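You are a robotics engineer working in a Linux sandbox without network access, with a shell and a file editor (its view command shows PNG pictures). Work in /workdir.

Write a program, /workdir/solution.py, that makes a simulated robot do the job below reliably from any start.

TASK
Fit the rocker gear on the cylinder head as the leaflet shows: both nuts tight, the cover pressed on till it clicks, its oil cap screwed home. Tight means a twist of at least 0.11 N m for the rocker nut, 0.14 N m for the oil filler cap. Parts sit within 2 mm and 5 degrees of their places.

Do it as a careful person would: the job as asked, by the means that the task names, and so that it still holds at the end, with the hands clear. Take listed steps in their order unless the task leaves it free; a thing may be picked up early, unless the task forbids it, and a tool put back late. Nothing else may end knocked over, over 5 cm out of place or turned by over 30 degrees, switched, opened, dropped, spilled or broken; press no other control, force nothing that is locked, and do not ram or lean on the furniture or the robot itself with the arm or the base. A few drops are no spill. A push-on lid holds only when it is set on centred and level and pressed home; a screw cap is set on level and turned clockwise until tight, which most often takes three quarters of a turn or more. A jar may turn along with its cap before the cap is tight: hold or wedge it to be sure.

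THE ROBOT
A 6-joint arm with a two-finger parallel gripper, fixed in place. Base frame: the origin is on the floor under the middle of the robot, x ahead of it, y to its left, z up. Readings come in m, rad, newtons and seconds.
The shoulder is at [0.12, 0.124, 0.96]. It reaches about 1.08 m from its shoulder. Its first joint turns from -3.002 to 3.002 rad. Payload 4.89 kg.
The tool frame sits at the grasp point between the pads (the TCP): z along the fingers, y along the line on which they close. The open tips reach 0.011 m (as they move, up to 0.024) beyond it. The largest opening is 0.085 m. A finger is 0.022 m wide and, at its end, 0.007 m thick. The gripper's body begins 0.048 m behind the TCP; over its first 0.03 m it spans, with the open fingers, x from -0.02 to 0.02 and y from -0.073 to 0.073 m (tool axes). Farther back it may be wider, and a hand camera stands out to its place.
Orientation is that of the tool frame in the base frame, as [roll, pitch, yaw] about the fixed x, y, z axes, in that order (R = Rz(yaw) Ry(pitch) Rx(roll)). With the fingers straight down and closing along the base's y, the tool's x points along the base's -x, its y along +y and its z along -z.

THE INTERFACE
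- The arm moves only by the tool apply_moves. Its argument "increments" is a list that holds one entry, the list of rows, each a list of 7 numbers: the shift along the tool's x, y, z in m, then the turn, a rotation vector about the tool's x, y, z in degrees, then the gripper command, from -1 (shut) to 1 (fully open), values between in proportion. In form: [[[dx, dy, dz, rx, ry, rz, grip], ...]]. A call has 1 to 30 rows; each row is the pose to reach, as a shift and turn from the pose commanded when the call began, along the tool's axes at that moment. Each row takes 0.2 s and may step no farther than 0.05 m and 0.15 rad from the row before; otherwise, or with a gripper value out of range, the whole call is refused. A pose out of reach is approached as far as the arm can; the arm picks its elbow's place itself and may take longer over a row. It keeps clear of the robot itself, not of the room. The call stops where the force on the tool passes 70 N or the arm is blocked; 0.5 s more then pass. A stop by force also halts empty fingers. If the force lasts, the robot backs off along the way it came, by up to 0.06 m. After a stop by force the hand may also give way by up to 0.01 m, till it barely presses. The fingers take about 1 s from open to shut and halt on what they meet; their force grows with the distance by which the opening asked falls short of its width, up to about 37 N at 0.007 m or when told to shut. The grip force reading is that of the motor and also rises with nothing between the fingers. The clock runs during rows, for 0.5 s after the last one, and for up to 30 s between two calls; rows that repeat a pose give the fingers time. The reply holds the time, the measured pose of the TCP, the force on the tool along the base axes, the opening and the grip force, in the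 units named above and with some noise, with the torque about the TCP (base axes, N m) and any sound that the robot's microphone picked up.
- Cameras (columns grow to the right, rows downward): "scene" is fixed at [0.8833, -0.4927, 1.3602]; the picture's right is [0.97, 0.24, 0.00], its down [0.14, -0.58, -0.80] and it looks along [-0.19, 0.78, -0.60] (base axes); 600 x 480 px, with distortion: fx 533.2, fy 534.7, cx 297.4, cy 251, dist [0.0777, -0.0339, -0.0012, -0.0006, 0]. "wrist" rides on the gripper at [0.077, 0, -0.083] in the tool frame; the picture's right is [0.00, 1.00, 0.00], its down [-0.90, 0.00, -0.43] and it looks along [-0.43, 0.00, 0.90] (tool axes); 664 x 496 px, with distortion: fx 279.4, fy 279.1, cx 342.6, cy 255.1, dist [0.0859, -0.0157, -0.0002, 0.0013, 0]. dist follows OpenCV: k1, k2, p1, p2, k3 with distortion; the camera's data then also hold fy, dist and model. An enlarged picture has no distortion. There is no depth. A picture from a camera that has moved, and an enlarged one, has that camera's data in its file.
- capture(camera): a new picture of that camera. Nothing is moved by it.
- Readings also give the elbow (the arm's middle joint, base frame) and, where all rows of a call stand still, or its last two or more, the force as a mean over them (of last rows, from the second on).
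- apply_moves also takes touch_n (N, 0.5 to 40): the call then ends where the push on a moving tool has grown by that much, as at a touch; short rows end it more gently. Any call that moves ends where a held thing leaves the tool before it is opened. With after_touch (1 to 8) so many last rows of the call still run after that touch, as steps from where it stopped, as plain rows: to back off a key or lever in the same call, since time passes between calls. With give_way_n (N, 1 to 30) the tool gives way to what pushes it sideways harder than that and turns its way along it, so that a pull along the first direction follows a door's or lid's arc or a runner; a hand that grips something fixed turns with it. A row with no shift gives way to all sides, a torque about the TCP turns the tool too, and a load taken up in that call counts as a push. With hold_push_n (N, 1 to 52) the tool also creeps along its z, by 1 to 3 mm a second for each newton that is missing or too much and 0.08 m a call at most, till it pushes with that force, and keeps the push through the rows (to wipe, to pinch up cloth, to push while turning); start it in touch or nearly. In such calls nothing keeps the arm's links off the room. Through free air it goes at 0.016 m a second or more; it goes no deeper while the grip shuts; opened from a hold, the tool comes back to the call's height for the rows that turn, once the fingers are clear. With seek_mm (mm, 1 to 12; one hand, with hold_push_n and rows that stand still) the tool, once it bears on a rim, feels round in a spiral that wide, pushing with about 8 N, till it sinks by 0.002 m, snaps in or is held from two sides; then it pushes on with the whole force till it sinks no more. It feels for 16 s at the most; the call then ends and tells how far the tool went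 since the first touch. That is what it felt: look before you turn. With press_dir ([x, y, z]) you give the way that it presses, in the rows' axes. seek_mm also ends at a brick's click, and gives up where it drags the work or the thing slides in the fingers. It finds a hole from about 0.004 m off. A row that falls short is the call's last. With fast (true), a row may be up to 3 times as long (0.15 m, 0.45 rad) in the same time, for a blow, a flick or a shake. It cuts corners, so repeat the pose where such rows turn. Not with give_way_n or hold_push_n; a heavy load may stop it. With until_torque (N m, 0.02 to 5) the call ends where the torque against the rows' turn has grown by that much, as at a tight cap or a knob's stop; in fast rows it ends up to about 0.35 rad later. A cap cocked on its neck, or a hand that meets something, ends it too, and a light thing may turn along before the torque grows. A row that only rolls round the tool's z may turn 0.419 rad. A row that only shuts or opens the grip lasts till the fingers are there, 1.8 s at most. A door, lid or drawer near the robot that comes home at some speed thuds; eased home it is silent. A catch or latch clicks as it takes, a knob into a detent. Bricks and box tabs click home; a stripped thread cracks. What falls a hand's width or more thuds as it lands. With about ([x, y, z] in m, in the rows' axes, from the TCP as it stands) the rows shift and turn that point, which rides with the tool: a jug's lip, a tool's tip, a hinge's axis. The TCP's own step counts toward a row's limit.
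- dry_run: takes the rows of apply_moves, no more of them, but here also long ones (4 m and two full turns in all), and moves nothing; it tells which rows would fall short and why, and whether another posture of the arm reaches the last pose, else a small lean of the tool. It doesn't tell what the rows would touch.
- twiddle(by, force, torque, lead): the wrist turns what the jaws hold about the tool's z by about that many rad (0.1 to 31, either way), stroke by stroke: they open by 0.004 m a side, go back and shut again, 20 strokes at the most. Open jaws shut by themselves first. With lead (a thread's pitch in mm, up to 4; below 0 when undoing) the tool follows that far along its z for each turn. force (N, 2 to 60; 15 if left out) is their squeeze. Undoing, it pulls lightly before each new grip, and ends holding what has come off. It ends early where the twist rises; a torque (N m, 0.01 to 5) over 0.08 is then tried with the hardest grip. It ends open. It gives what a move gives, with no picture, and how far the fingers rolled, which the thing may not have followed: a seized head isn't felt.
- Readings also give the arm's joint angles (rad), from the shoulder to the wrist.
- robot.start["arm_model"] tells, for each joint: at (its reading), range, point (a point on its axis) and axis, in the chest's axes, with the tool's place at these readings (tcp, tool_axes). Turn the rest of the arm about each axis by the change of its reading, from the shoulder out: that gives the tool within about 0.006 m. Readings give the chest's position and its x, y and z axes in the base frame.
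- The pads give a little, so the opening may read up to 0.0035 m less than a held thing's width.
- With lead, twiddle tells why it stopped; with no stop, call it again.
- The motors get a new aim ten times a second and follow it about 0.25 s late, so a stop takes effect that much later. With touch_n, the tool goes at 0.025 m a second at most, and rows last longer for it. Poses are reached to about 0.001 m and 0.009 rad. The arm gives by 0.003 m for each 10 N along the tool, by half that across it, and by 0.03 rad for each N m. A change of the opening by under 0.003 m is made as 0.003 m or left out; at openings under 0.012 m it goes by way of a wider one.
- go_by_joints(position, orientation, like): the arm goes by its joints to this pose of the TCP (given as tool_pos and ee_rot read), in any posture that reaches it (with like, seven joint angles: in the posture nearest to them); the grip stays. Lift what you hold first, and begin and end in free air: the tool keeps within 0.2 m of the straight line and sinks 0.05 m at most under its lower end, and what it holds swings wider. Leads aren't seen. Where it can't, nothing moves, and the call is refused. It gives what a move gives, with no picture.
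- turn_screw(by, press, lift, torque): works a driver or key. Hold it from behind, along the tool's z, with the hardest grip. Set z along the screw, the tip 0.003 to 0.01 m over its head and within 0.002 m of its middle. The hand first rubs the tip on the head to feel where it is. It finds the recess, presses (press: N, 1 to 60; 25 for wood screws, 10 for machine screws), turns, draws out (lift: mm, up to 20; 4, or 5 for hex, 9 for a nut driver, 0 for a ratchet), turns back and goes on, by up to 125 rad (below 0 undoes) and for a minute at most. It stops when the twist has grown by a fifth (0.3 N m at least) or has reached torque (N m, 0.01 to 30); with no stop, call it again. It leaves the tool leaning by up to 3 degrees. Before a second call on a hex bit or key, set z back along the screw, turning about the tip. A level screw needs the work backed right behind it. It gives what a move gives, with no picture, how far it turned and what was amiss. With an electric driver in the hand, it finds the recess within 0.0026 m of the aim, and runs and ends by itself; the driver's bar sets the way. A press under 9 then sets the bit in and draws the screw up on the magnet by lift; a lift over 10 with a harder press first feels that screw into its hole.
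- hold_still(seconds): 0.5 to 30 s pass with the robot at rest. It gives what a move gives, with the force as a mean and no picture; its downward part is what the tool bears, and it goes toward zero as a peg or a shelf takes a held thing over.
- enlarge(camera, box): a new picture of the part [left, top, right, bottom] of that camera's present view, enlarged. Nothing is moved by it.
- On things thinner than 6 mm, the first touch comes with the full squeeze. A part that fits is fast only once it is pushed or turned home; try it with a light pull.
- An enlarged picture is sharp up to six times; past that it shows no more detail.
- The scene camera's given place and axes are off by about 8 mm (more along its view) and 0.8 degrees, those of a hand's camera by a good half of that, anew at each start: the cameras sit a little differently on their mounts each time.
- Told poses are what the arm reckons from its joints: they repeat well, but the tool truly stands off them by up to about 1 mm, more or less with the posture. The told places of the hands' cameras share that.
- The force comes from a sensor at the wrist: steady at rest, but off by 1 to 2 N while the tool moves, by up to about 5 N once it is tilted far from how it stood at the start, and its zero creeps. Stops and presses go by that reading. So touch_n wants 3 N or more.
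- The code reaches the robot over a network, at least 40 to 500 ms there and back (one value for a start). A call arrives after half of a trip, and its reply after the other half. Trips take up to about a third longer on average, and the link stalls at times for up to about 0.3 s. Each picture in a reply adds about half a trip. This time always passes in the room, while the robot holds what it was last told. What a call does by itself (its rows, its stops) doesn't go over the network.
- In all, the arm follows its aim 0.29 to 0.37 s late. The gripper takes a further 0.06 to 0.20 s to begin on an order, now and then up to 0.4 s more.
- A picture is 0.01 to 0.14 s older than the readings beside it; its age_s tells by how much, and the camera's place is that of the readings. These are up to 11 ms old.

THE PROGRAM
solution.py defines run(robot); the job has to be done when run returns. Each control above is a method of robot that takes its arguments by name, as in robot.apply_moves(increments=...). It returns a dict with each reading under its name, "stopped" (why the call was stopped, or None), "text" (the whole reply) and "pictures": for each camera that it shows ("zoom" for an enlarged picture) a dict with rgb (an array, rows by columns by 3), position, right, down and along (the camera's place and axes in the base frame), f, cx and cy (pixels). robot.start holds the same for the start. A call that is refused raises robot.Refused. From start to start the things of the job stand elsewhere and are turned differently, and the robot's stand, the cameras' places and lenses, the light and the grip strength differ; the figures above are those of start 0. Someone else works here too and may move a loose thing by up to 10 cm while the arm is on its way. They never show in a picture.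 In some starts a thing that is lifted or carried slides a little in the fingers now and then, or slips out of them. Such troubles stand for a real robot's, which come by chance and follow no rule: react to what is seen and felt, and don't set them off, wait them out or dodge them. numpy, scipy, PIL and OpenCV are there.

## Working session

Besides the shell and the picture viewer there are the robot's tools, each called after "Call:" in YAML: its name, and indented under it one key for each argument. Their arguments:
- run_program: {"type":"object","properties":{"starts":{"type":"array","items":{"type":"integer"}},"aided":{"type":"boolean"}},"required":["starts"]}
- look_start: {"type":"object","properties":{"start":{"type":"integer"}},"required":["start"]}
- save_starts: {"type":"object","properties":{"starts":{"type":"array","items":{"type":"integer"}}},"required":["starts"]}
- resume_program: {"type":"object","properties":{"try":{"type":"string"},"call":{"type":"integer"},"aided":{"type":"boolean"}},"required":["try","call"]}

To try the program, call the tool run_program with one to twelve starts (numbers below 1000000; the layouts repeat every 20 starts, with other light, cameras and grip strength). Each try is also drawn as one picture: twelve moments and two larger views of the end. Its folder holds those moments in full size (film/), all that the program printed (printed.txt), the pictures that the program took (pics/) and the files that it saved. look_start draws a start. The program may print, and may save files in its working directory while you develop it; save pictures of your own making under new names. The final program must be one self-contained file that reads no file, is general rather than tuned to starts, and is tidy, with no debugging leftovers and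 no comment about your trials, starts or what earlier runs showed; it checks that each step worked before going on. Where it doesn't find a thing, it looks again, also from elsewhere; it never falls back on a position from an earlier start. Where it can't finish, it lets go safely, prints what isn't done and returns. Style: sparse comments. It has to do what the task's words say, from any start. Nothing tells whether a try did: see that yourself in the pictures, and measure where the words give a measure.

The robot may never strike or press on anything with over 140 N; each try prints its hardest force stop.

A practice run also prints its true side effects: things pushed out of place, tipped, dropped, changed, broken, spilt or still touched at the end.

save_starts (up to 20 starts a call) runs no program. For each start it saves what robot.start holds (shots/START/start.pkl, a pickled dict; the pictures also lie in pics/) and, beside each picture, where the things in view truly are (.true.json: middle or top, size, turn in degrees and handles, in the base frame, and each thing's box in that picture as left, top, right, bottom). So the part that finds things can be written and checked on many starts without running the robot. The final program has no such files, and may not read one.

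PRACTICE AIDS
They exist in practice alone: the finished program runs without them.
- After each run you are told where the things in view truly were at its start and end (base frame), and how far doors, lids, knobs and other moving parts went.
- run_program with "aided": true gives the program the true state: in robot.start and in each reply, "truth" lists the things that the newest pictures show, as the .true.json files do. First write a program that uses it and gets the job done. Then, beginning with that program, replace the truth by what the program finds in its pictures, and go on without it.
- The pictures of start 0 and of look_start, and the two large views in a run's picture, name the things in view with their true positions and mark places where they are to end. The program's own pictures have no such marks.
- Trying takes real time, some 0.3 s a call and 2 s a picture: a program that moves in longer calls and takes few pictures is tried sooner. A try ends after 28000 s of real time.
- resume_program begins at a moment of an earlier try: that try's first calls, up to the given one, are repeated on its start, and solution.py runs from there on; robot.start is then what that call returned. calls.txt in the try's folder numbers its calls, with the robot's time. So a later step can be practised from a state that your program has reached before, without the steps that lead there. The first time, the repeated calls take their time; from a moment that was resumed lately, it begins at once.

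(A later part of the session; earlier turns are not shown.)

```bash
cd /workdir; cat src/c_view.py src/d_arm.py
```

```text
# ---------------------------------------------------------------- pictures and edge fitting

def hidden(points, eye, things):
    hid = np.zeros(len(points), bool)
    for model, place in things:
        if hid.all():
            break
        back = inv(place)
        rest, origin = apply(back, points[~hid]), apply(back, eye)
        centre = rest.mean(0)
        ray = origin - centre
        nearest = centre + ray * np.clip((model.middle - centre) @ ray / (ray @ ray), 0, 1)
        if norm(nearest - model.middle) < model.radius + norm(rest - centre, axis=1).max():
            hid[~hid] = model.hides(rest, origin, model.halo)
    return hid


class View:
    """A picture with its camera; `mount` corrects the camera's told pose."""

    def __init__(self, picture, mount=None):
        self.rgb = picture["rgb"]
        self.size = np.array(self.rgb.shape[1::-1])
        axes = np.array([picture["right"], picture["down"], picture["along"]], float).T
        self.told = pose(picture["position"], Rotation.from_matrix(axes).as_matrix())
        self.f = np.array([picture["f"], picture.get("fy", picture["f"])])
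        self.c = np.array([picture["cx"], picture["cy"]])
        self.dist = np.array(picture.get("dist", np.zeros(5)), float)
        self.tool, self.hand = None, []
        self.slopes, self.maps = {}, {}
        self.correct(np.eye(4) if mount is None else mount)

    def correct(self, mount):
        self.T = self.told @ mount
        self.eye = self.T[:3, 3]

    def project(self, points, T=None):
        T = self.T if T is None else T
        q = (np.asarray(points) - T[:3, 3]) @ T[:3, :3]
        xy = q[..., :2] / np.maximum(q[..., 2:], 1e-3)
        if self.dist.any():
            k1, k2, p1, p2, _ = self.dist
            x, y = xy[..., 0], xy[..., 1]
            r2 = np.minimum(x * x + y * y, 3.0)
            k = 1 + k1 * r2 + k2 * r2 * r2
            xy = np.stack([x * k + 2 * p1 * x * y + p2 * (r2 + 2 * x * x),
                           y * k + p1 * (r2 + 2 * y * y) + 2 * p2 * x * y], -1)
        return xy * self.f + self.c

    def motion(self, points):
        """How each point's pixel moves as the point shifts along x, y and z."""
        return (self.project(points[:, None] + 1e-5 * np.eye(3)) - self.project(points)[:, None]).swapaxes(1, 2) / 1e-5

    def rays(self, pixels):
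        xy = (np.asarray(pixels, float).reshape(-1, 1, 2) - self.c) / self.f
        if self.dist.any():
            xy = cv2.undistortPoints(xy, np.eye(3), self.dist)
        return np.c_[xy[:, 0], np.ones(len(xy))] @ self.T[:3, :3].T

    def on_level(self, pixels, z):
        rays = self.rays(pixels)
        return self.eye + rays * ((z - self.eye[2]) / np.minimum(rays[:, 2], -1e-3))[:, None]

    def within(self, pixels, border=3):
        return ((pixels > border) & (pixels < self.size - 1 - border)).all(-1)

    def scale(self, point):
        return self.f[0] / max((point - self.eye) @ self.T[:3, 2], 0.05)

    def slope(self, blur):
        """Colour gradients of the picture's logarithm, scaled so that a step gives its height."""
        if blur not in self.slopes:
            image = np.log(cv2.GaussianBlur(self.rgb.astype(np.float32), (0, 0), blur) + 25)
            gain = 2.5 * np.hypot(blur, 0.9) / 8
            self.slopes[blur] = [cv2.Sobel(image, cv2.CV_32F, k, 1 - k) * np.float32(gain) for k in (1, 0)]
        return self.slopes[blur]

    def edge_strength(self, pixels, normals, blur):
        """How strong an edge runs square to the normals at the pixels (points by steps by 2)."""
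        gx, gy = (cv2.remap(g, pixels.astype(np.float32), None, cv2.INTER_LINEAR) for g in self.slope(blur))
        nx, ny = normals[:, 0, None, None], normals[:, 1, None, None]
        across = norm(gx * nx + gy * ny, axis=-1)
        along = norm(gy * nx - gx * ny, axis=-1)
        return across, across * np.clip(1.15 - 1.6 * along / (across + 1e-6), 0, 1)

    def outline(self, model, T, others=(), step=None):
        """The model's visible edge points with their pixels and their normals in the picture."""
        points, ways = model.edge_points(apply(inv(T), self.eye), step)
        world = apply(T, points)
        pixels = self.project(world)
        keep = self.within(pixels)
        keep[keep] = ~hidden(world[keep], self.eye, list(others) + self.hand)
        ahead = self.project(world + 1e-4 * ways @ T[:3, :3].T) - pixels
        length = norm(ahead, axis=1)
        keep &= length > 0.3e-4 * self.scale(apply(T, model.middle))
        return points[keep], pixels[keep], ahead[keep][:, ::-1] * (1, -1) / length[keep, None]

    def match(self, model, T, reach, others=()):
        """For each edge point, the nearest good edge in the picture within reach (m)."""
        scale = self.scale(apply(T, model.middle))
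        reach = max(reach * scale, 2.5)
        blur = 0.8 if reach < 9 else 1.5 if reach < 22 else 2.5
        points, pixels, normals = self.outline(model, T, others, max(model.step, 2.5 / scale))
        if not len(points):
            return points, normals, np.zeros(0), np.zeros(0)
        steps = np.linspace(-reach, reach, 2 * int(min(reach * 1.5, 24)) + 1)
        raw, good = self.edge_strength(pixels[:, None] + steps[:, None] * normals[:, None], normals, blur)
        peak = (raw[:, 1:-1] >= raw[:, :-2]) & (raw[:, 1:-1] > raw[:, 2:])
        good = good[:, 1:-1]
        merit = peak * good / (good + 0.15) * np.exp(-1.2 * (steps[1:-1] / reach) ** 2)
        k, rows = merit.argmax(1), np.arange(len(points))
        before, at, after = raw[rows, k], raw[rows, k + 1], raw[rows, k + 2]
        fine = np.clip(0.5 * (before - after) / np.minimum(before - 2 * at + after, -1e-9), -0.5, 0.5)
        offset = steps[k + 1] + fine * (steps[1] - steps[0])
        weight = np.clip((good[rows, k] - 0.03) / 0.09, 0, 1) * peak[rows, k]
        return points, normals / scale, weight, offset / scale

    def edge_maps(self, shrink):
        """For eight directions, where edges run that way, in the picture made smaller by shrink."""
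        if shrink not in self.maps:
            size = np.round(self.size / shrink).astype(int)
            image = cv2.resize(self.rgb.astype(np.float32), tuple(size), interpolation=cv2.INTER_AREA)
            image = np.log(cv2.GaussianBlur(image, (0, 0), 0.6) + 25)
            gx, gy = (cv2.Scharr(image, cv2.CV_32F, k, 1 - k) / 14 for k in (1, 0))
            a, b = (gx * gx - gy * gy).sum(2), (2 * gx * gy).sum(2)
            height, way = np.sqrt(np.hypot(a, b)), np.arctan2(b, a)
            height = np.maximum(height - 0.5 * cv2.blur(height, (5, 5)) - 0.015, 0)
            height = height / (height + 0.06)
            maps = np.zeros((8, size[1] + 2, size[0] + 2), np.float32)
            for k in range(8):
                m = height * np.maximum(np.cos(way - k * np.pi / 4), 0).astype(np.float32) ** 2
                m = cv2.GaussianBlur(cv2.dilate(m, np.ones((3, 3))), (0, 0), 0.9)
                maps[k, 1:-1, 1:-1] = m - 0.6 * cv2.blur(m, (17, 17))
            self.maps[shrink] = maps, size / self.size
        return self.maps[shrink]

    def slide(self, model, T, shifts, grain, others):
        """The summed edge evidence for the model at each shift, and the number of points summed."""
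        points, pixels, normals = self.outline(model, T, others, max(model.length.sum() / 260, grain))
        if not len(points):
            return np.zeros(len(shifts)), 0
        world = apply(T, points)
        maps, zoom = self.edge_maps(max(1.0, round(grain * self.scale(world.mean(0)) / 0.75) / 2))
        moves = (self.motion(world) * zoom[:, None]).astype(np.float32) @ shifts.T.astype(np.float32)
        u, v = (moves + ((pixels + 0.5) * zoom + 1).astype(np.float32)[..., None]).astype(int).swapaxes(0, 1)
        way = np.rint(np.arctan2(normals[:, 1], normals[:, 0]) * 8 / np.pi).astype(int) % 8
        return maps[way[:, None], v.clip(0, maps.shape[1] - 1), u.clip(0, maps.shape[2] - 1)].sum(0), len(pixels)


# quality: the share of the edge points that lie on edges; weakest: that share for the direction in which it is least
Fit = namedtuple("Fit", "T quality weakest points")


def spread(shift, tilt, axes=np.eye(3)):
    """A pose's weight as a guess, from its errors along (mm) and about (degrees) the axes."""
    W = np.zeros((6, 6))
    W[:3, :3] = axes @ np.diag((np.ones(3) * shift * MM) ** -2.0) @ axes.T
    W[3:, 3:] = axes @ np.diag(rad(np.ones(3) * tilt) ** -2.0) @ axes.T
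    return W


FREE = spread(20, 30)


def edge_equations(view, model, T, reach, others):
    points, normals, weight, offset = view.match(model, T, reach, others)
    world = apply(T, points)
    pull = (view.motion(world) * normals[..., None]).sum(1)
    near = max(0.25 * MM, 1.0 / view.scale(apply(T, model.middle)))
    good = weight * np.exp(-0.5 * (offset / near) ** 2)
    return world, pull, offset, weight * min(1, 300 / max(len(points), 1)), good


def solve(J, offset, weight, reach, W, away):
    x = np.zeros(J.shape[1])
    for _ in range(4):
        w = weight / (1 + ((J @ x - offset) / (0.4 * reach)) ** 2) ** 2 / (0.2 * MM + 0.3 * reach) ** 2
        x = np.linalg.solve(J.T @ (J * w[:, None]) + W, J.T @ (w * offset) + W @ away)
    return x


def fit(model, T, views, W=FREE, others=(), reaches=(2, 1.4, 1, 0.7, 0.5, 0.4), guess=None):
    """Moves the model till its edges lie on those in the pictures; guess pulls with weight W."""
    guess = T if guess is None else guess
    for reach in np.array(reaches) * MM:
        world, pull, offset, weight, good = map(np.concatenate, zip(*[edge_equations(v, model, T, reach, others) for v in views]))
        J = np.c_[pull, np.cross(world - T[:3, 3], pull)]
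        T = nudged(T, solve(J, offset, weight, reach, W, gap(T, guess)))
    quality = good.sum() / max(len(good), 25)
    shares = np.linalg.solve(pull.T @ pull + 3 * np.eye(3), pull.T @ (pull * good[:, None]) + 3 * quality * np.eye(3))
    return Fit(T, quality, np.linalg.eigvals(shares).real.min(), len(good))


def fit_mount(things, views, mount, reaches, free=None):
    """Fits the camera's true place on its mount to known things; with the weight `free`, the
    first thing's pose too."""
    things = list(things)
    start = things[0][1]
    W = np.zeros((12, 12))
    W[:6, :6], W[6:, 6:] = spread(0.01, 0.001) if free is None else free, spread(10, 1)
    for reach in np.array(reaches) * MM:
        rows, quality = [], []
        for view in views:
            view.correct(mount)
            for k, (model, T) in enumerate(things):
                world, pull, offset, weight, good = edge_equations(view, model, T, reach, things[:k] + things[k + 1:])
                axes = view.told[:3, :3]
                rows.append(np.c_[pull * (k == 0), np.cross(world - T[:3, 3], pull) * (k == 0),
                                  -pull @ axes, -np.cross(world - view.eye, pull) @ axes, offset, weight])
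                if k == 0:
                    quality.append(good.sum() / max(len(good), 25))
        rows = np.vstack(rows)
        x = solve(rows[:, :12], rows[:, 12], rows[:, 13], reach, W,
                  np.r_[gap(things[0][1], start), gap(mount, np.eye(4))])
        things[0], mount = (things[0][0], nudged(things[0][1], x[:6])), nudged(mount, x[6:])
    for view in views:
        view.correct(mount)
    return mount, things[0][1], quality


def grid(x, y, z, step, axes=np.eye(3)):
    """Shifts of up to x, y, z mm along the axes."""
    spans = [np.arange(-int(r / s), int(r / s) + 1) * s for r, s in zip((x, y, z), np.ones(3) * step)]
    return np.stack(np.meshgrid(*spans), -1).reshape(-1, 3) * MM @ axes.T


def search(model, poses, views, shifts, grain, others=(), keep=4):
    """The best of the poses, each at the shift where the pictures bear it out most."""
    found = []
    for T in poses:
        sums, counts = zip(*[view.slide(model, T, shifts, grain * MM, others) for view in views])
        score = sum(sums) / (sum(counts) + 12 * len(views))
        found.append((score.max(), moved(T, shifts[score.argmax()])))
    return sorted(found, key=lambda f: -f[0])[:keep]


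# ---------------------------------------------------------------- the arm

class Trouble(Exception):
    pass


class Stuck(Exception):
    """A trouble that another try won't mend."""


CAMERA = pose((0.077, 0, -0.083), turn((0, -np.arcsin(0.43), 0)) @ turn((0, 0, np.pi / 2)))
WIDEST = 0.085
ROLL_LIMIT = 2.9
Posture = namedtuple("Posture", "stretch roll level joints")


class Arm:
    def __init__(self, robot):
        self.robot = robot
        model = robot.start["arm_model"]
        point, axis = np.array(model["point"]) + robot.start["chest position"], np.array(model["axis"])
        self.base = point[0]
        self.upper, self.fore = (norm(np.cross(point[b] - point[a], axis[1])) for a, b in ((1, 3), (3, 4)))
        self.side = (point[5] - point[0]) @ axis[1]
        self.wrist = abs((point[6] - point[5]) @ axis[5])
        self.hand = (np.add(model["tcp"], robot.start["chest position"]) - point[5]) @ axis[6]
        self.grip, self.holding, self.heard = 1.0, False, ""
        self.lens, self.mount = View(robot.start["pictures"]["wrist"]), np.eye(4)
        self.read(robot.start)
        self.aim = self.tool
        self.bias = self.lens.told[:3, 3] - (self.tool @ CAMERA)[:3, 3]

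    def read(self, reply):
        self.reply = reply
        self.tool = pose(reply["tool_pos"], Rotation.from_euler("xyz", reply["ee_rot"]).as_matrix())
        self.force, self.opening = np.array(reply["force"]), reply["opening"]
        self.heard += reply["text"].partition("heard:")[2]
        return reply

    def posture(self, T):
        """For tool poses: the share of the arm's length that they need, the last joint's angle, the
        tool's x where that angle is zero, and the places of the wrist's joints."""
        z = T[..., :3, 2]
        knuckle = T[..., :3, 3] - self.hand * z
        d = knuckle - self.base
        reach = np.maximum(np.hypot(d[..., 0], d[..., 1]), self.side)
        heading = np.arctan2(d[..., 1], d[..., 0]) - np.arcsin(self.side / reach)
        hinge = np.stack([-np.sin(heading), np.cos(heading), 0 * heading], -1)
        level = np.cross(hinge, z)
        level = level / np.maximum(norm(level, axis=-1, keepdims=True), 1e-9)
        wrist = knuckle + self.wrist * level
        stretch = norm(wrist - self.side * hinge - self.base, axis=-1) / (self.upper + self.fore)
        roll = np.arctan2(-(T[..., :3, 1] * level).sum(-1), (T[..., :3, 0] * level).sum(-1))
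        return Posture(stretch, roll, level, np.stack([knuckle, wrist, wrist - self.side * hinge], -2))

    def strain(self, T):
        """What a tool pose costs; infinite where the arm can't take it."""
        stretch, roll, _, _ = self.posture(T)
        lean = np.arccos(np.clip(-T[..., 2, 2], -1, 1))
        cost = (0.6 * lean ** 2 + 0.03 * roll ** 2 + np.maximum(np.abs(roll) - 2.6, 0)
                + 25 * np.maximum(stretch - 0.965, 0))
        return np.where((stretch < 0.992) & (stretch > 0.25) & (np.abs(roll) < ROLL_LIMIT) & (lean < rad(56)), cost, np.inf)

    def rolled(self, place, z, roll):
        level = self.posture(pose(place, np.c_[z, z, z])).level
        x = turn(z * roll) @ level
        return pose(place, np.c_[x, np.cross(z, x), z])

    def within_reach(self, T):
        """T, drawn towards the robot as far as the arm needs."""
        inward = unit((self.base - T[:3, 3]) * (1, 1, 0))
        for _ in range(200):
            if self.posture(T).stretch < 0.994:
                break
            T = moved(T, inward * 0.003)
        return T

    def line(self, A, B, step=0.04):
        """Poses from A to B, turning the way that the last joint allows."""
        roll_a, roll_b = self.posture(A).roll, self.posture(B).roll
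        lean = turn_of(swing(A[:3, 2], B[:3, 2]))
        count = int(np.ceil(max(norm(B[:3, 3] - A[:3, 3]) / step, (abs(roll_b - roll_a) + norm(lean)) / 0.13, 1)))
        while True:
            poses = [self.rolled(A[:3, 3] + s * (B[:3, 3] - A[:3, 3]), turn(s * lean) @ A[:3, 2],
                                 roll_a + s * (roll_b - roll_a)) for s in np.arange(1, count + 1) / count]
            if max(norm(gap(a, b)[3:]) for a, b in zip([A] + poses, poses)) < 0.145:
                return poses
            count += 1 + count // 8

    def follow(self, poses, **options):
        """Sends the poses as rows. Returns whether a touch or a twist that was asked for ended it."""
        for k in range(0, len(poses), 30):
            steps = [inv(self.aim) @ T for T in poses[k:k + 30]]
            rows = [[float(v) for v in (*S[:3, 3], *np.degrees(turn_of(S[:3, :3])), self.grip)] for S in steps]
            reply = self.read(self.robot.apply_moves(increments=[rows], **options))
            self.aim = poses[k:k + 30][-1]
            off = gap(self.aim, self.tool)
            if reply["stopped"] or "out of reach" in reply["text"]:
                self.aim = self.tool
            elif norm(self.force) < 4:
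                self.aim = nudged(self.aim, 0.3 * off)
            why = reply["stopped"] or ""
            if self.holding and ("left" in why or "slip" in why or self.opening < (self.grip + 1) * WIDEST / 2 + 0.0007):
                self.holding = False
                raise Trouble("the part left the fingers")
            if "as was asked" in why:
                return True
            if why or "out of reach" in reply["text"]:
                raise Trouble("the arm was stopped: " + (why or "out of reach"))
        return False

    def go(self, *targets, step=0.04, rest=1, **options):
        poses = [self.aim]
        for T in targets:
            poses += [self.within_reach(P) for P in self.line(poses[-1], T, step)]
        return self.follow(poses[1:] + poses[-1:] * rest, **options)

    def shift(self, by, **options):
        return self.go(moved(self.aim, by), **options)

    def close_in(self, T, point, way, strides=(4, 2.7, 1.3, 0), **options):
        """Comes to T along way in short strides, correcting a point of the tool after each."""
        for stride in strides:
            target = moved(T, way * stride * MM)
            if self.go(target, step=0.005, rest=2, **options):
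                return True
            self.aim = moved(self.aim, 0.4 * (apply(self.tool, point) - apply(self.aim, point)))
        return False

    def jaws(self, opening):
        self.grip = float(np.clip(2 * opening / WIDEST - 1, -1, 1))
        self.follow([self.aim] * 3)

    def call(self, name, **arguments):
        reply = self.read(getattr(self.robot, name)(**arguments))
        self.aim = self.tool
        return reply

    def picture(self, points=None):
        """A picture from the hand's camera, enlarged to show the points if they are given."""
        size, reply = self.lens.size, None
        if points is not None:
            pixels = self.lens.project(points, self.tool @ CAMERA @ self.mount)
            low, high = np.clip(pixels.min(0), 0, size), np.clip(pixels.max(0), 0, size)
            half = size / 2 * max(((high - low) / size).max() * 1.06, 1 / 6)
            if half[0] < 0.42 * size[0]:
                middle = np.clip((low + high) / 2, half, size - half)
                reply = self.robot.enlarge(camera="wrist", box=[int(v) for v in (*(middle - half), *(middle + half))])
        reply = reply or self.robot.capture(camera="wrist")
        if "tool_pos" in reply:
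            self.read(reply)
        view = View(reply["pictures"].get("zoom") or reply["pictures"]["wrist"])
        self.bias = 0.85 * self.bias + 0.15 * (view.told[:3, 3] - (self.tool @ CAMERA)[:3, 3])
        view.told = moved(view.told, -self.bias)
        view.tool = view.told @ inv(CAMERA)
        view.hand = [(hand_model(round(self.opening / MM)), view.tool)]
        view.correct(self.mount)
        return view

    def scene(self):
        return View(self.robot.capture(camera="scene")["pictures"]["scene"])
```

```bash
cd /workdir; cat src/e_bench.py src/f_look.py
```

```text
# ---------------------------------------------------------------- the bench and the ways about it

class Thing:
    def __init__(self, kind, T):
        self.kind, self.model, self.T = kind, kind.model, T
        self.fitted = self.lost = False
        self.rests = kind.rests if kind is ROCKER_NUT else kind.rests[:1]

    @property
    def middle(self):
        return apply(self.T, self.model.middle)


Plan = namedtuple("Plan", "grasp pick goal spare")
CARRY_HEIGHT, CARRY_STEP = 0.035, 0.02


def clearance(points, solids, slack=0.0, far=0.03):
    centre = points.mean(0)
    radius = norm(points - centre, axis=1).max()
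    least = far
    for model, T in solids:
        if norm(apply(T, model.middle) - centre) < radius + model.radius + far:
            least = min(least, (model.distance(apply(inv(T), points), far + np.max(slack)) - slack).min())
    return least


def way_up(tool):
    """The steepest way out of a grasp that keeps the pads in their planes."""
    return unit(UP - tool[:3, 1] * tool[2, 1])


def lowest(model, T):
    return apply(T, model.corners)[:, 2].min()


def stood(model, R, place):
    """The model turned by R, its middle over place and its lowest point on it."""
    T = pose(place - R @ model.middle, R)
    return moved(T, UP * (place[2] - lowest(model, T)))


def spun(T, count):
    return [T @ flat(0, 0, 0, 2 * np.pi * k / count) for k in range(count)]


class Bench:
    def __init__(self, robot):
        self.arm = Arm(robot)
        self.board = self.head = None
        self.things = []
        self.held = self.in_hand = None

    def solids(self, *without):
        fixed = [(ROOM, self.board), (BOARD, self.board), (HEAD, self.head)]
        parts = [(t.model, t.T) for t in self.things if not t.lost and t is not self.held and t not in without]
        return [(model, T) for model, T in fixed + parts if T is not None]

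    def room(self, tool, opening, solids):
        """The hand's and the wrist's clearance; more is asked of them the farther from the fingertips."""
        skin = hand_skin(round(opening / MM))
        slack = 0.06 * np.maximum(-skin[:, 2] - 0.01, 0)
        return min(clearance(apply(tool, skin), solids, slack),
                   clearance(self.arm.posture(tool).joints, solids[:1], 0.07))

    def room_to_grip(self, tool, width, spare, solids):
        rise = way_up(tool)
        least = self.room(tool, width, solids)
        for height in (0, 0.008, 0.02, 0.04):
            if least > 0:
                least = min(least, self.room(moved(tool, rise * height), width + 2 * spare, solids) + height / 10)
        return least

    def travel(self, goal):
        """Takes the empty hand to a pose in free air, over whatever stands between."""
        arm, solids = self.arm, self.solids()
        start = arm.aim
        level = max(start[2, 3], goal[2, 3])
        if norm(goal[:2, 3] - start[:2, 3]) > 0.17:
            level = max(level, self.board[2, 3] + 0.125)
        for level in level + np.arange(0, 0.3, 0.015):
            a, b = (moved(T, UP * (level - T[2, 3])) for T in (start, goal))
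            if all(self.room(arm.within_reach(T), arm.opening, solids) > 0.012 for T in arm.line(a, b, 0.012)):
                break
        arm.go(a, b, goal)

    def carry(self, goal):
        """Takes the held part to a pose, unhurried and no higher than what stands between asks for."""
        arm, solids, skin = self.arm, self.solids(), self.held.model.skin(6)

        def height(T):
            T = moved(T, UP * (self.board[2, 3] + CARRY_HEIGHT - lowest(self.held.model, T @ self.in_hand)))
            while min(self.room(T, arm.opening, solids), clearance(apply(T @ self.in_hand, skin), solids)) < 0.014:
                T = moved(T, UP * 0.008)
            return T[2, 3]

        way = [arm.aim] + [arm.within_reach(T) for T in arm.line(arm.aim, goal, CARRY_STEP)]
        heights = np.pad([height(T) for T in way], 1, "edge")
        heights = np.max([heights[:-2], heights[1:-1], heights[2:]], 0)
        arm.go(*[moved(T, UP * (z - T[2, 3])) for T, z in zip(way, heights)], goal, step=CARRY_STEP * 1.01)

    def plan(self, thing, goals, lift, square=False):
        """The best grasp that suits the part both where it lies and at one of the goals."""
        arm, kind = self.arm, thing.kind
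        solids = self.solids(thing)

        def strain(tools, outermost, floor, rise):
            raised = tools.copy()
            raised[..., 2, 3] += rise
            above = (tools[..., None, 2, :] * outermost).sum(-1).min(-1) > min(floor, self.board[2, 3]) + 0.0008
            return np.where(above, np.maximum(arm.strain(tools), arm.strain(raised)), np.inf)

        picks = thing.T @ kind.holds
        first = kind.costs + strain(picks, kind.outermost, lowest(thing.model, thing.T), 0.04)
        if square:
            first[[not g.square for g in kind.grasps]] = np.inf
        usable = np.flatnonzero(np.isfinite(first))
        costs = first[usable, None] + strain(np.array(goals)[None] @ kind.tools[usable, None],
                                             kind.outermost[usable, None], np.inf, lift)
        at_pick, at_goal, best, least = {}, {}, None, np.inf
        for index in np.argsort(costs, axis=None):
            row, column = divmod(index, len(goals))
            if costs[row, column] >= least or len(at_pick) + len(at_goal) > (60 if best else 400):
                break
            grasp, pick = kind.grasps[usable[row]], picks[usable[row]]
            if row not in at_pick:
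                at_pick[row] = max((min(self.room_to_grip(pick, grasp.width, spare, solids), 0.7 * spare), spare)
                                   for spare in (0.008, 0.004))
            room, spare = at_pick[row]
            if room < 0.0008:
                continue
            put = goals[column] @ grasp.tool
            key = tuple(np.round(put[:3].ravel(), 3))
            if key not in at_goal:
                at_goal[key] = self.room_to_grip(put, grasp.width, 0.004, solids)
            room = min(room, at_goal[key])
            cost = costs[row, column] + 600 * max(0.0025 - room, 0)
            if room >= 0.0008 and cost < least:
                best, least = Plan(grasp, pick, goals[column], spare), cost
        return best

    def free_spots(self, thing):
        """Places on the board with room all round, the handiest first."""
        spots = apply(self.board, grid(300, 120, 0, 20))
        solids = self.solids(thing)[2:]
        stands = np.vstack([apply(self.board, s.low) for s in BOARD.solids[2:]]
                           + [apply(T, model.corners) for model, T in solids])
        room = norm(spots[:, None, :2] - stands[:, :2], axis=2).min(1) - thing.model.radius
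        cost = (15 * np.maximum(0.1 - room, 0) + norm(spots - thing.middle, axis=1)
                + 4 * np.maximum(np.abs(norm((spots - self.arm.base)[:, :2], axis=1) - 0.66) - 0.1, 0))
        chosen = []
        for k in np.argsort(cost):
            if room[k] > 0.015 and all(norm(spots[k] - spot) > 0.08 for spot in chosen):
                chosen.append(spots[k])
        return chosen[:4]


# ---------------------------------------------------------------- looking

PATCH = Model(Solid(oblong(360, 380, 90), 0, 1, "t"))
DECK = np.r_[HEAD.solids[1].high * (1.2, 1.2, 1), [(0, 0, 0.125)]]


def surround(model, T, margin):
    return (apply(T, model.corners)[:, None] + grid(1, 1, 1, 1) / MM * margin).reshape(-1, 3)


def best_fit(model, found, views, W=FREE, others=()):
    return max((fit(model, T, views, W, others, (3, 2, 1.4, 1, 0.7, 0.5, 0.4)) for _, T in found),
               key=lambda f: f.quality)


def pivoted(T, point, by):
    return pose(point, turn(by)) @ pose(-point) @ T


def levelled(model, found, views, others):
    """The fit with the part flat on a face, if it is nearly so and the pictures allow it."""
    normals = model.solids[0].normals @ found.T[:3, :3].T
    below = normals[normals[:, 2].argmin()]
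    if angle(below, -UP) > rad(7):
        return found
    level = pivoted(found.T, apply(found.T, model.middle), turn_of(swing(below, -UP)))
    level = fit(model, level, views, spread(2, (0.03, 0.03, 3)), others, (1, 0.7, 0.5, 0.4))
    return level if level.quality > found.quality - 0.05 else found


class Lookout(Bench):
    def viewpoint(self, model, T, distance, earlier, others, slope=0.45):
        """A tool pose from which the model is well seen, and from another side than before."""
        arm, solids = self.arm, self.solids()
        middle = apply(T, model.middle)
        outward = unit((middle - arm.base) * (1, 1, 0))
        roll_now = arm.posture(arm.aim).roll
        options = []
        for lean in rad((0, 20, 35)):
            for roll in rad(np.arange(-150, 151, 30)):
                R = arm.rolled(middle, outward * np.sin(lean) - UP * np.cos(lean), roll)[:3, :3]
                for slant in rad((10, 25, 38)):
                    ray = R @ (-np.sin(slant), 0, np.cos(slant))
                    apart = min([angle(ray, middle - view.eye) for view in earlier], default=1.0)
                    for farther in (0, 0.04, 0.09):
                        tool = pose(middle - (distance + farther) * ray - R @ CAMERA[:3, 3], R)
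                        cost = (arm.strain(tool) + 0.15 * abs(roll - roll_now) + 4 * max(0.75 - apart, 0)
                                + 10 * farther + abs(angle(ray, -UP) - slope))
                        options.append((float(cost), tool))
        best, least = None, np.inf
        for cost, tool in sorted(options, key=lambda o: o[0]):
            if cost >= least:
                break
            if self.room(tool, arm.opening, solids) > 0.02:
                eye = (tool @ CAMERA)[:3, 3]
                points = apply(T, model.edge_points(apply(inv(T), eye), model.length.sum() / 120)[0])
                cost += 4 * hidden(points, eye, others + [(hand_model(round(arm.opening / MM)), tool)]).mean()
                if cost < least:
                    best, least = tool, cost
        if best is None:
            raise Trouble("there is nowhere to look from")
        return best

    def look(self, thing, earlier=(), T=None, margin=0.008):
        T = thing.T if T is None else T
        self.travel(self.viewpoint(thing.model, T, 0.22, earlier, self.solids(thing)))
        return self.arm.picture(surround(thing.model, T, margin))

    def overview(self, place, earlier=()):
        x, y, _ = apply(inv(self.board), place)
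        T = self.board @ flat(np.clip(x, -0.36, 0.36), np.clip(y, -0.12, 0.08), 0)
        self.travel(self.viewpoint(PATCH, T, 0.4, earlier, [], 0))
        return self.arm.picture(apply(T, PATCH.corners))

    def calibrate(self):
        """Finds the head, and the hand camera's true place, from views all round the head."""
        arm, views, seen = self.arm, [], []
        outward = unit((self.head[:3, 3] - arm.base) * (1, 1, 0))
        for roll, lean, heading in ((0, 0, 0), (-75, 25, -90), (-150, 25, 0), (-75, 25, 90),
                                    (0, 20, 0), (75, 25, -90), (150, 0, 0), (75, 25, 90)):
            along = turn(UP * rad(heading)) @ outward * np.sin(rad(lean)) - UP * np.cos(rad(lean))
            middle = apply(self.head, np.array([0, 0, 0.07]))
            R = arm.rolled(middle, along, rad(roll))[:3, :3]
            ray = R @ CAMERA[:3, 2]
            tool = arm.within_reach(pose(middle - (0.22 if views else 0.27) * ray - R @ CAMERA[:3, 3], R))
            if self.room(tool, arm.opening, self.solids()) < 0.015:
                continue
            self.travel(tool)
            view = arm.picture(apply(self.head, DECK) if views else surround(HEAD, self.head, 0.03))
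            turns = (0,) if views else (-3, 0, 3, 177, 180, 183)
            found = search(HEAD, [self.head @ flat(0, 0, 0, rad(a)) for a in turns], [view],
                           grid(18, 18, 24, (1.5, 1.5, 6)), 2.0)
            found = best_fit(HEAD, found, [view], spread(20, (1, 1, 5)))
            if found.quality > 0.4:
                self.head = found.T
                views.append(view)
                seen.append(apply(inv(view.told) @ found.T, HEAD.corners[::20]))
        if len(views) < 4:
            return False

        def misfit(x):
            mount, head = nudged(np.eye(4), x[:6]), nudged(self.head, x[6:])
            return np.r_[np.ravel([apply(v.told @ mount, s) - apply(head, HEAD.corners[::20])
                                   for v, s in zip(views, seen)]), 0.5 * x[:6]]

        x = least_squares(misfit, np.zeros(12), loss="soft_l1", f_scale=0.001).x
        arm.mount, self.head, quality = fit_mount([(HEAD, nudged(self.head, x[6:]))], views, nudged(np.eye(4), x[:6]),
                                                  (2, 1.4, 1, 0.7, 0.5, 0.4, 0.4, 0.3), spread(20, (0.2, 0.2, 5)))
        return np.median(quality) > 0.5

    def restings(self, kind, place, rest):
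        """The poses in which a part may lie about there, on the board, the table or over the edge."""
        x, y, _ = apply(inv(self.board), place)
        beyond = np.abs((x, y)) - BOARD.solids[0].most[:2]
        reach = kind.model.radius + 0.012
        levels = [(np.eye(3), z) for z, possible in ((0, beyond.max() < 0.012), (-BOARD_THICKNESS * MM, beyond.max() > -0.008))
                  if possible]
        for k in (0, 1):
            if abs(beyond[k]) < reach and beyond[1 - k] < reach:
                outward = self.board[:3, k] * np.sign((x, y)[k])
                steepest = min(np.arcsin(min(BOARD_THICKNESS * MM / (0.8 * kind.model.radius), 1)), rad(40))
                levels += [(turn(np.cross(UP, outward) * a), -BOARD_THICKNESS * MM)
                           for a in np.linspace(0, steepest, int(steepest / rad(11)) + 2)[1:]]
        turns = kind.turns if abs(rest[2, 2]) > 0.99 else 1
        yaws = np.arange(0, 360 / turns, 7.5 if kind.model.radius > 0.035 else 12) if turns else [0]
        return [stood(kind.model, tip @ turn((0, 0, rad(yaw))) @ rest, np.r_[place[:2], self.board[2, 3] + z])
                for tip, z in levels for yaw in yaws]

    def credit(self, thing, found):
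        """How far a fit is to be trusted: all its sides must show, and it can't lie inside other things."""
        expected = norm(apply(found.T, thing.model.middle) - thing.middle) < 0.004 and not thing.lost
        sunk = -clearance(apply(found.T, thing.model.skin()), self.solids(thing))
        return 0.6 * found.quality + 0.4 * found.weakest - (0 if expected else 100 * max(sunk - 0.002, 0))

    def second_sight(self, thing, first, views):
        """Settles how far off a part is, and how it leans, with the help of a second view."""
        model, others = thing.model, self.solids(thing)[1:]
        middle = apply(first.T, model.middle)
        along = np.arange(-20, 20.1, 0.6)[:, None] * unit(middle - views[0].eye) * MM
        found = best_fit(model, search(model, [first.T], views[1:], along, 0.7, others), views, spread(5, 10), others)
        if found.quality < 0.6:
            poses = [pivoted(first.T, middle, by) for by in grid(24, 24, 0, 6, views[0].T[:3, :3]) * rad(1) / MM]
            leaning = best_fit(model, search(model, poses, views, along, 1.2, others, 3), views, spread(5, 10), others)
            found = leaning if leaning.quality > found.quality + 0.03 else found
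        return levelled(model, found, views, others)

    def locate(self, thing):
        """Measures a part's pose from two sides. Returns whether it is about where it was taken to be."""
        model, others = thing.model, self.solids(thing)[1:]
        views = [self.look(thing, margin=0.016)]
        groups = [[thing.T]] + [self.restings(thing.kind, thing.middle, rest) for rest in thing.rests]
        found = [best_fit(model, search(model, poses, views, grid(12, 12, 0, 1), 1.0, others, 3), views,
                          spread((5, 5, 2), 10), others) for poses in groups]
        found = sorted((f for f in found if f.quality > 0.3), key=lambda f: -f.quality)[:3]
        if not found:
            return False
        views.append(self.look(thing, views, found[0].T, 0.014))
        found = max((self.second_sight(thing, f, views) for f in found), key=lambda f: self.credit(thing, f))
        if self.credit(thing, found) < 0.42:
            return False
        thing.T, thing.lost = found.T, False
        if not thing.kind.turns and tilt_of(found.T) > 0.1:
            thing.T = found.T @ flat(0, 0, 0, np.arctan2(-found.T[2, 0], found.T[2, 1]))
        return True
```

```bash
cd /workdir; cat src/g_find.py
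```

```text
# ---------------------------------------------------------------- finding

CELL = 0.002


def tints(rgb, blur=0.8):
    """Redness, yellowness and brightness, as logarithms."""
    r, g, b = np.moveaxis(np.log(cv2.GaussianBlur(rgb.astype(np.float32), (0, 0), blur) + 8), -1, 0)
    return np.stack([r - g, g - b, (r + g) / 2], -1)


def top_view(view, image, frame, half, step):
    """The image as it lies on a level plane, where that shows, and the plane's points."""
    x, y = np.meshgrid(*(np.arange(-h, h + step / 2, step) for h in half))
    points = apply(frame, np.stack([x, y, 0 * x], -1))
    pixels = view.project(points)
    shown = view.within(pixels) & ((points - view.eye) @ view.T[:3, 2] > 0.05)
    return cv2.remap(image, pixels.astype(np.float32), None, cv2.INTER_LINEAR), shown, points


def find_board(view, base):
    """The board's pose, from the oblong of its size that holds the most wood, and how well it fits."""
    tint = tints(view.rgb)
    red, yellow, light = np.moveaxis(tint - np.median(tint, (0, 1)), -1, 0)
    wood = ((yellow > 0.11) & (yellow < 0.45) & (np.abs(red - 0.5 * yellow) < 0.1) & (light > -0.6)).astype(np.uint8)
    pixel = np.unravel_index(cv2.distanceTransform(cv2.medianBlur(wood, 15), cv2.DIST_L2, 3).argmax(), wood.shape)[::-1]
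    size, found = BOARD.solids[0].most[:2] * 2 / 0.008, []
    for z in np.arange(0.5, min(1.0, view.eye[2] - 0.15), 0.02):
        centre = view.on_level([pixel], z)[0]
        votes, shown, _ = top_view(view, 2 * wood.astype(np.float32) - 1, flat(*centre), (0.8, 0.8), 0.008)
        best = -np.inf, None
        for yaw in range(0, 180, 3):
            turned = cv2.warpAffine(votes * shown, cv2.getRotationMatrix2D((100, 100), yaw, 1), votes.shape)
            inner, middle, outer = (cv2.boxFilter(turned, -1, tuple(int(s) // 2 * 2 + 1 for s in size + grow),
                                                  normalize=False, borderType=0) for grow in (-8, 0, 8))
            score = 2 * middle - outer - 0.8 * inner
            row, column = np.unravel_index(score.argmax(), score.shape)
            if score.max() > best[0]:
                best = score.max(), flat(*centre, rad(yaw)) @ flat((column - 100) * 0.008, (row - 100) * 0.008, 0)
        found.append(best)
    poses = [T for _, T in sorted(found, key=lambda f: -f[0])[:4]]
    poses = [max(spun(T, 2), key=lambda P: P[:3, 1] @ (P[:3, 3] - base)) for T in poses]
    return max((fit(BOARD, T, [view], spread(20, (1, 1, 3)), reaches=(12, 9, 6, 4, 3, 3)) for T in poses),
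               key=lambda f: f.quality, default=Fit(None, 0, 0, 0))


def ramp(x, low, high):
    return np.clip((x - low) / (high - low), 0, 1)


def likeness(tint, colour, beyond):
    """How much each cell looks like a part of that colour, from its tint beside the wood's and from
    how far beyond the board's edge it lies."""
    red, yellow, _ = np.moveaxis(tint, -1, 0)
    if colour == "red":
        return ramp(red - yellow, 0.3, 0.7)
    if colour == "yellow":
        return ramp(yellow - red, 0.15, 0.4)
    if colour == "brown":
        return ramp(red, 0.08, 0.2) * ramp(yellow, 0.05, 0.2)
    if colour == "no wood":
        return ramp(-yellow, 0.08, 0.2) * (beyond < -0.02)
    weight = (beyond > 0.006).astype(np.float32)
    for _ in range(2):
        table = cv2.blur(tint * weight[..., None], (35, 35)) / (cv2.blur(weight, (35, 35))[..., None] + 1e-6)
        weight *= np.exp(-(norm(tint - table, axis=-1) / 0.2) ** 2)
    contrast = np.fmin(np.where(beyond < 0.005, norm(tint * (3, 3, 0.6), axis=-1), 1),
                       np.where(beyond > -0.005, norm((tint - table) * (3, 3, 1.1), axis=-1), 1))
    return ramp(contrast, 0.2, 0.7) * ramp(yellow, 0.2, 0.05) * ramp(red - yellow, 0.45, 0.3)


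def peaks(like, points, model):
    size = min(model.radius, 1.5 * np.ptp(model.corners, axis=0).min())
    like, places = cv2.GaussianBlur(like, (0, 0), 0.45 * size / CELL), []
    while len(places) < 5 and like.max() > 0.12:
        places.append(points[np.unravel_index(like.argmax(), like.shape)])
        like[norm(points - places[-1], axis=-1) < 0.9 * model.radius + 0.006] = 0
    return places


def filled(like, points, eye, model, T):
    """How much more of the colour lies within the model's outline than round it."""
    near = norm(points - apply(T, model.middle), axis=-1) < 2 * model.radius
    inside = np.zeros(like.shape, np.uint8)
    inside[near] = hidden(points[near] + 0.06 * (points[near] - eye), eye, [(model, T)])
    ring = cv2.dilate(inside, np.ones((11, 11))) - cv2.dilate(inside, np.ones((3, 3)))
    return (like * inside).sum() / (inside.sum() + 1) - (like * ring).sum() / (ring.sum() + 1)


class Finder(Lookout):
    def colour_map(self, view, colour, known):
        """Where on the bench a view shows the colour with no known thing to explain it."""
        tint, shown, points = top_view(view, tints(view.rgb), self.board @ mm(0, -18, 7), (0.48, 0.18), CELL)
        below = view.eye + (points - view.eye) * (view.eye[2] - self.board[2, 3]) / (view.eye[2] - points[0, 0, 2])
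        beyond = (np.abs(apply(inv(self.board), below)) - BOARD.solids[0].most)[..., :2].max(-1)
        beyond[~shown] = np.nan
        wood = np.median(tint[beyond < -0.02], 0) if (beyond < -0.02).any() else 0
        like = (likeness(tint - wood, colour, beyond) * shown).astype(np.float32)
        explained = np.zeros(like.shape, np.uint8)
        explained[like > 0] = hidden(points[like > 0], view.eye, known + view.hand)
        return like * (1 - cv2.dilate(explained, np.ones((5, 5)))), points

    def recognise(self, thing, views):
        """Poses in which the views may show the thing, the likeliest first."""
        kind, model, known, found = thing.kind, thing.model, self.solids(thing)[1:], []
        reach, grain = model.radius / MM * 0.4 + 5, np.clip(model.radius / MM / 25, 1.0, 2.5)
        for view in views:
            like, points = self.colour_map(view, kind.colour, known)
            for place in peaks(like, points, model):
                poses = [T for rest in thing.rests for T in self.restings(kind, place, rest)]
                poses = search(model, poses, [view], grid(reach, reach, 0, grain), grain, known, 12)
                poses = [(score, T) for score, T in poses if clearance(apply(T, model.skin()), known) > -0.004]
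                if poses:
                    seen = best_fit(model, poses[:2], [view], spread((5, 5, 1), 5), known)
                    found.append((0.6 * seen.quality + 0.4 * seen.weakest + filled(like, points, view.eye, model, seen.T), seen.T))
        return sorted((f for f in found if f[0] > 0.5), key=lambda f: -f[0])

    def find_bench(self):
        arm = self.arm
        start = moved(arm.aim, UP * 0.08)
        for swing_by in (0.4, -0.4, 0.8, -0.8, 0):
            for camera in (arm.scene, arm.picture):
                found = find_board(camera(), arm.base)
                if found.quality > 0.5:
                    self.board = flat(*found.T[:3, 3], yaw_of(found.T))
                    return
            arm.go(moved(arm.aim, UP * (start[2, 3] - arm.aim[2, 3])), pose(arm.base, turn(UP * swing_by)) @ pose(-arm.base) @ start)
        raise Stuck("the work board isn't to be seen")

    def fit_board(self, views, reach, rise):
        found = search(BOARD, [self.board @ flat(0, 0, 0, rad(a)) for a in (-2, -1, 0, 1, 2)], views,
                       grid(reach, reach, rise, (3, 3, 7)), 4, self.solids()[2:], 3)
        self.board = max((fit(BOARD, T, views, spread((10, 10, rise / 5 + 0.1), (0.02, 0.02, 2)), self.solids()[2:],
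                              (6, 4, 3, 2, 2)) for _, T in found), key=lambda f: f.quality).T

    def find_head(self, views):
        found = []
        for view in views:
            for place in peaks(*self.colour_map(view, "no wood", []), HEAD)[:2]:
                poses = spun(flat(*place[:2], self.board[2, 3]), 48)
                poses = [T for _, T in search(HEAD, poses, [view], grid(80, 80, 0, 4), 4, keep=3)]
                found += search(HEAD, [T @ flat(0, 0, 0, rad(a)) for T in poses for a in (-3, 0, 3)], views,
                                grid(16, 16, 16, (2, 2, 8)), 3, keep=1)
        score, head = max(found, key=lambda f: f[0], default=(0, None))
        self.head = head if score > 0.2 else None

    def tiles(self):
        return [apply(self.board, (x, -0.02, 0)) for x in (-0.28, 0, 0.28)]

    def survey(self):
        self.find_bench()
        views = []
        for _ in range(3):
            views = [self.overview(place, views[k:k + 1]) for k, place in enumerate(self.tiles())]
            self.fit_board(views, 54, 49)
            self.find_head(views)
            if self.head is not None and self.calibrate():
                break
        else:
            raise Stuck("the cylinder head can't be made out")
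        for view in views:
            view.correct(self.arm.mount)
        self.board[2, 3] = self.head[2, 3]
        self.fit_board(views, 27, 0)
        shifts = grid(6, 6, 0, 0.5)
        evidence = sum(view.slide(kind.model, self.board @ T, shifts, MM, [])[0] for view in views for kind, T in ON_STANDS)
        self.board = moved(self.board, shifts[evidence.argmax()])
        self.things = [Thing(kind, self.board @ T) for kind, T in ON_STANDS]
        for kind in LOOSE:
            thing = Thing(kind, self.board)
            found = self.recognise(thing, views)
            thing.T, thing.lost = (found[0][1], False) if found else (thing.T, True)
            self.things.append(thing)

    def seek(self, thing):
        """Looks for a thing that isn't where it was: first about there, then all over the bench."""
        last, near, tried, seen = thing.T, thing.middle, [], {}
        places = [near] + sorted(self.tiles(), key=lambda place: norm(place - near))
        thing.lost = True
        for k in 2 * list(range(len(places))):
            if k in seen:
                thing.rests = thing.kind.rests
            seen[k] = [self.overview(places[k], seen.get(k, ()))]
            for score, thing.T in self.recognise(thing, seen[k])[:3]:
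                if sum(norm(thing.middle - place) < 0.015 for place in tried) < 1 + (score > 1):
                    tried.append(thing.middle)
                    if self.locate(thing):
                        return True
        thing.T = last
        return False

    def shows(self, view, thing, reach):
        """Whether the view leaves it possible that the thing is within reach (mm) of its place."""
        others = self.solids(thing)[1:]
        (_, T), = search(thing.model, [thing.T], [view], grid(reach, reach, 0, 0.7), 1.0, others)
        found = fit(thing.model, T, [view], spread(1.5, 3), others, (1.4, 1, 0.7))
        return found.points < 20 or found.quality > 0.35

    def find(self, thing):
        """Measures a thing's pose, and makes sure of what lies round it."""
        if not thing.lost:
            view = self.overview(thing.middle)
            for other in self.things:
                if not (other is thing or other.fitted or other.lost) and norm(other.middle - thing.middle) < 0.2:
                    self.shows(view, other, 3) or self.locate(other) or self.seek(other)
        if (thing.lost or not self.locate(thing)) and not self.seek(thing):
            raise Stuck("the %s isn't to be found" % thing.kind.name)
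```

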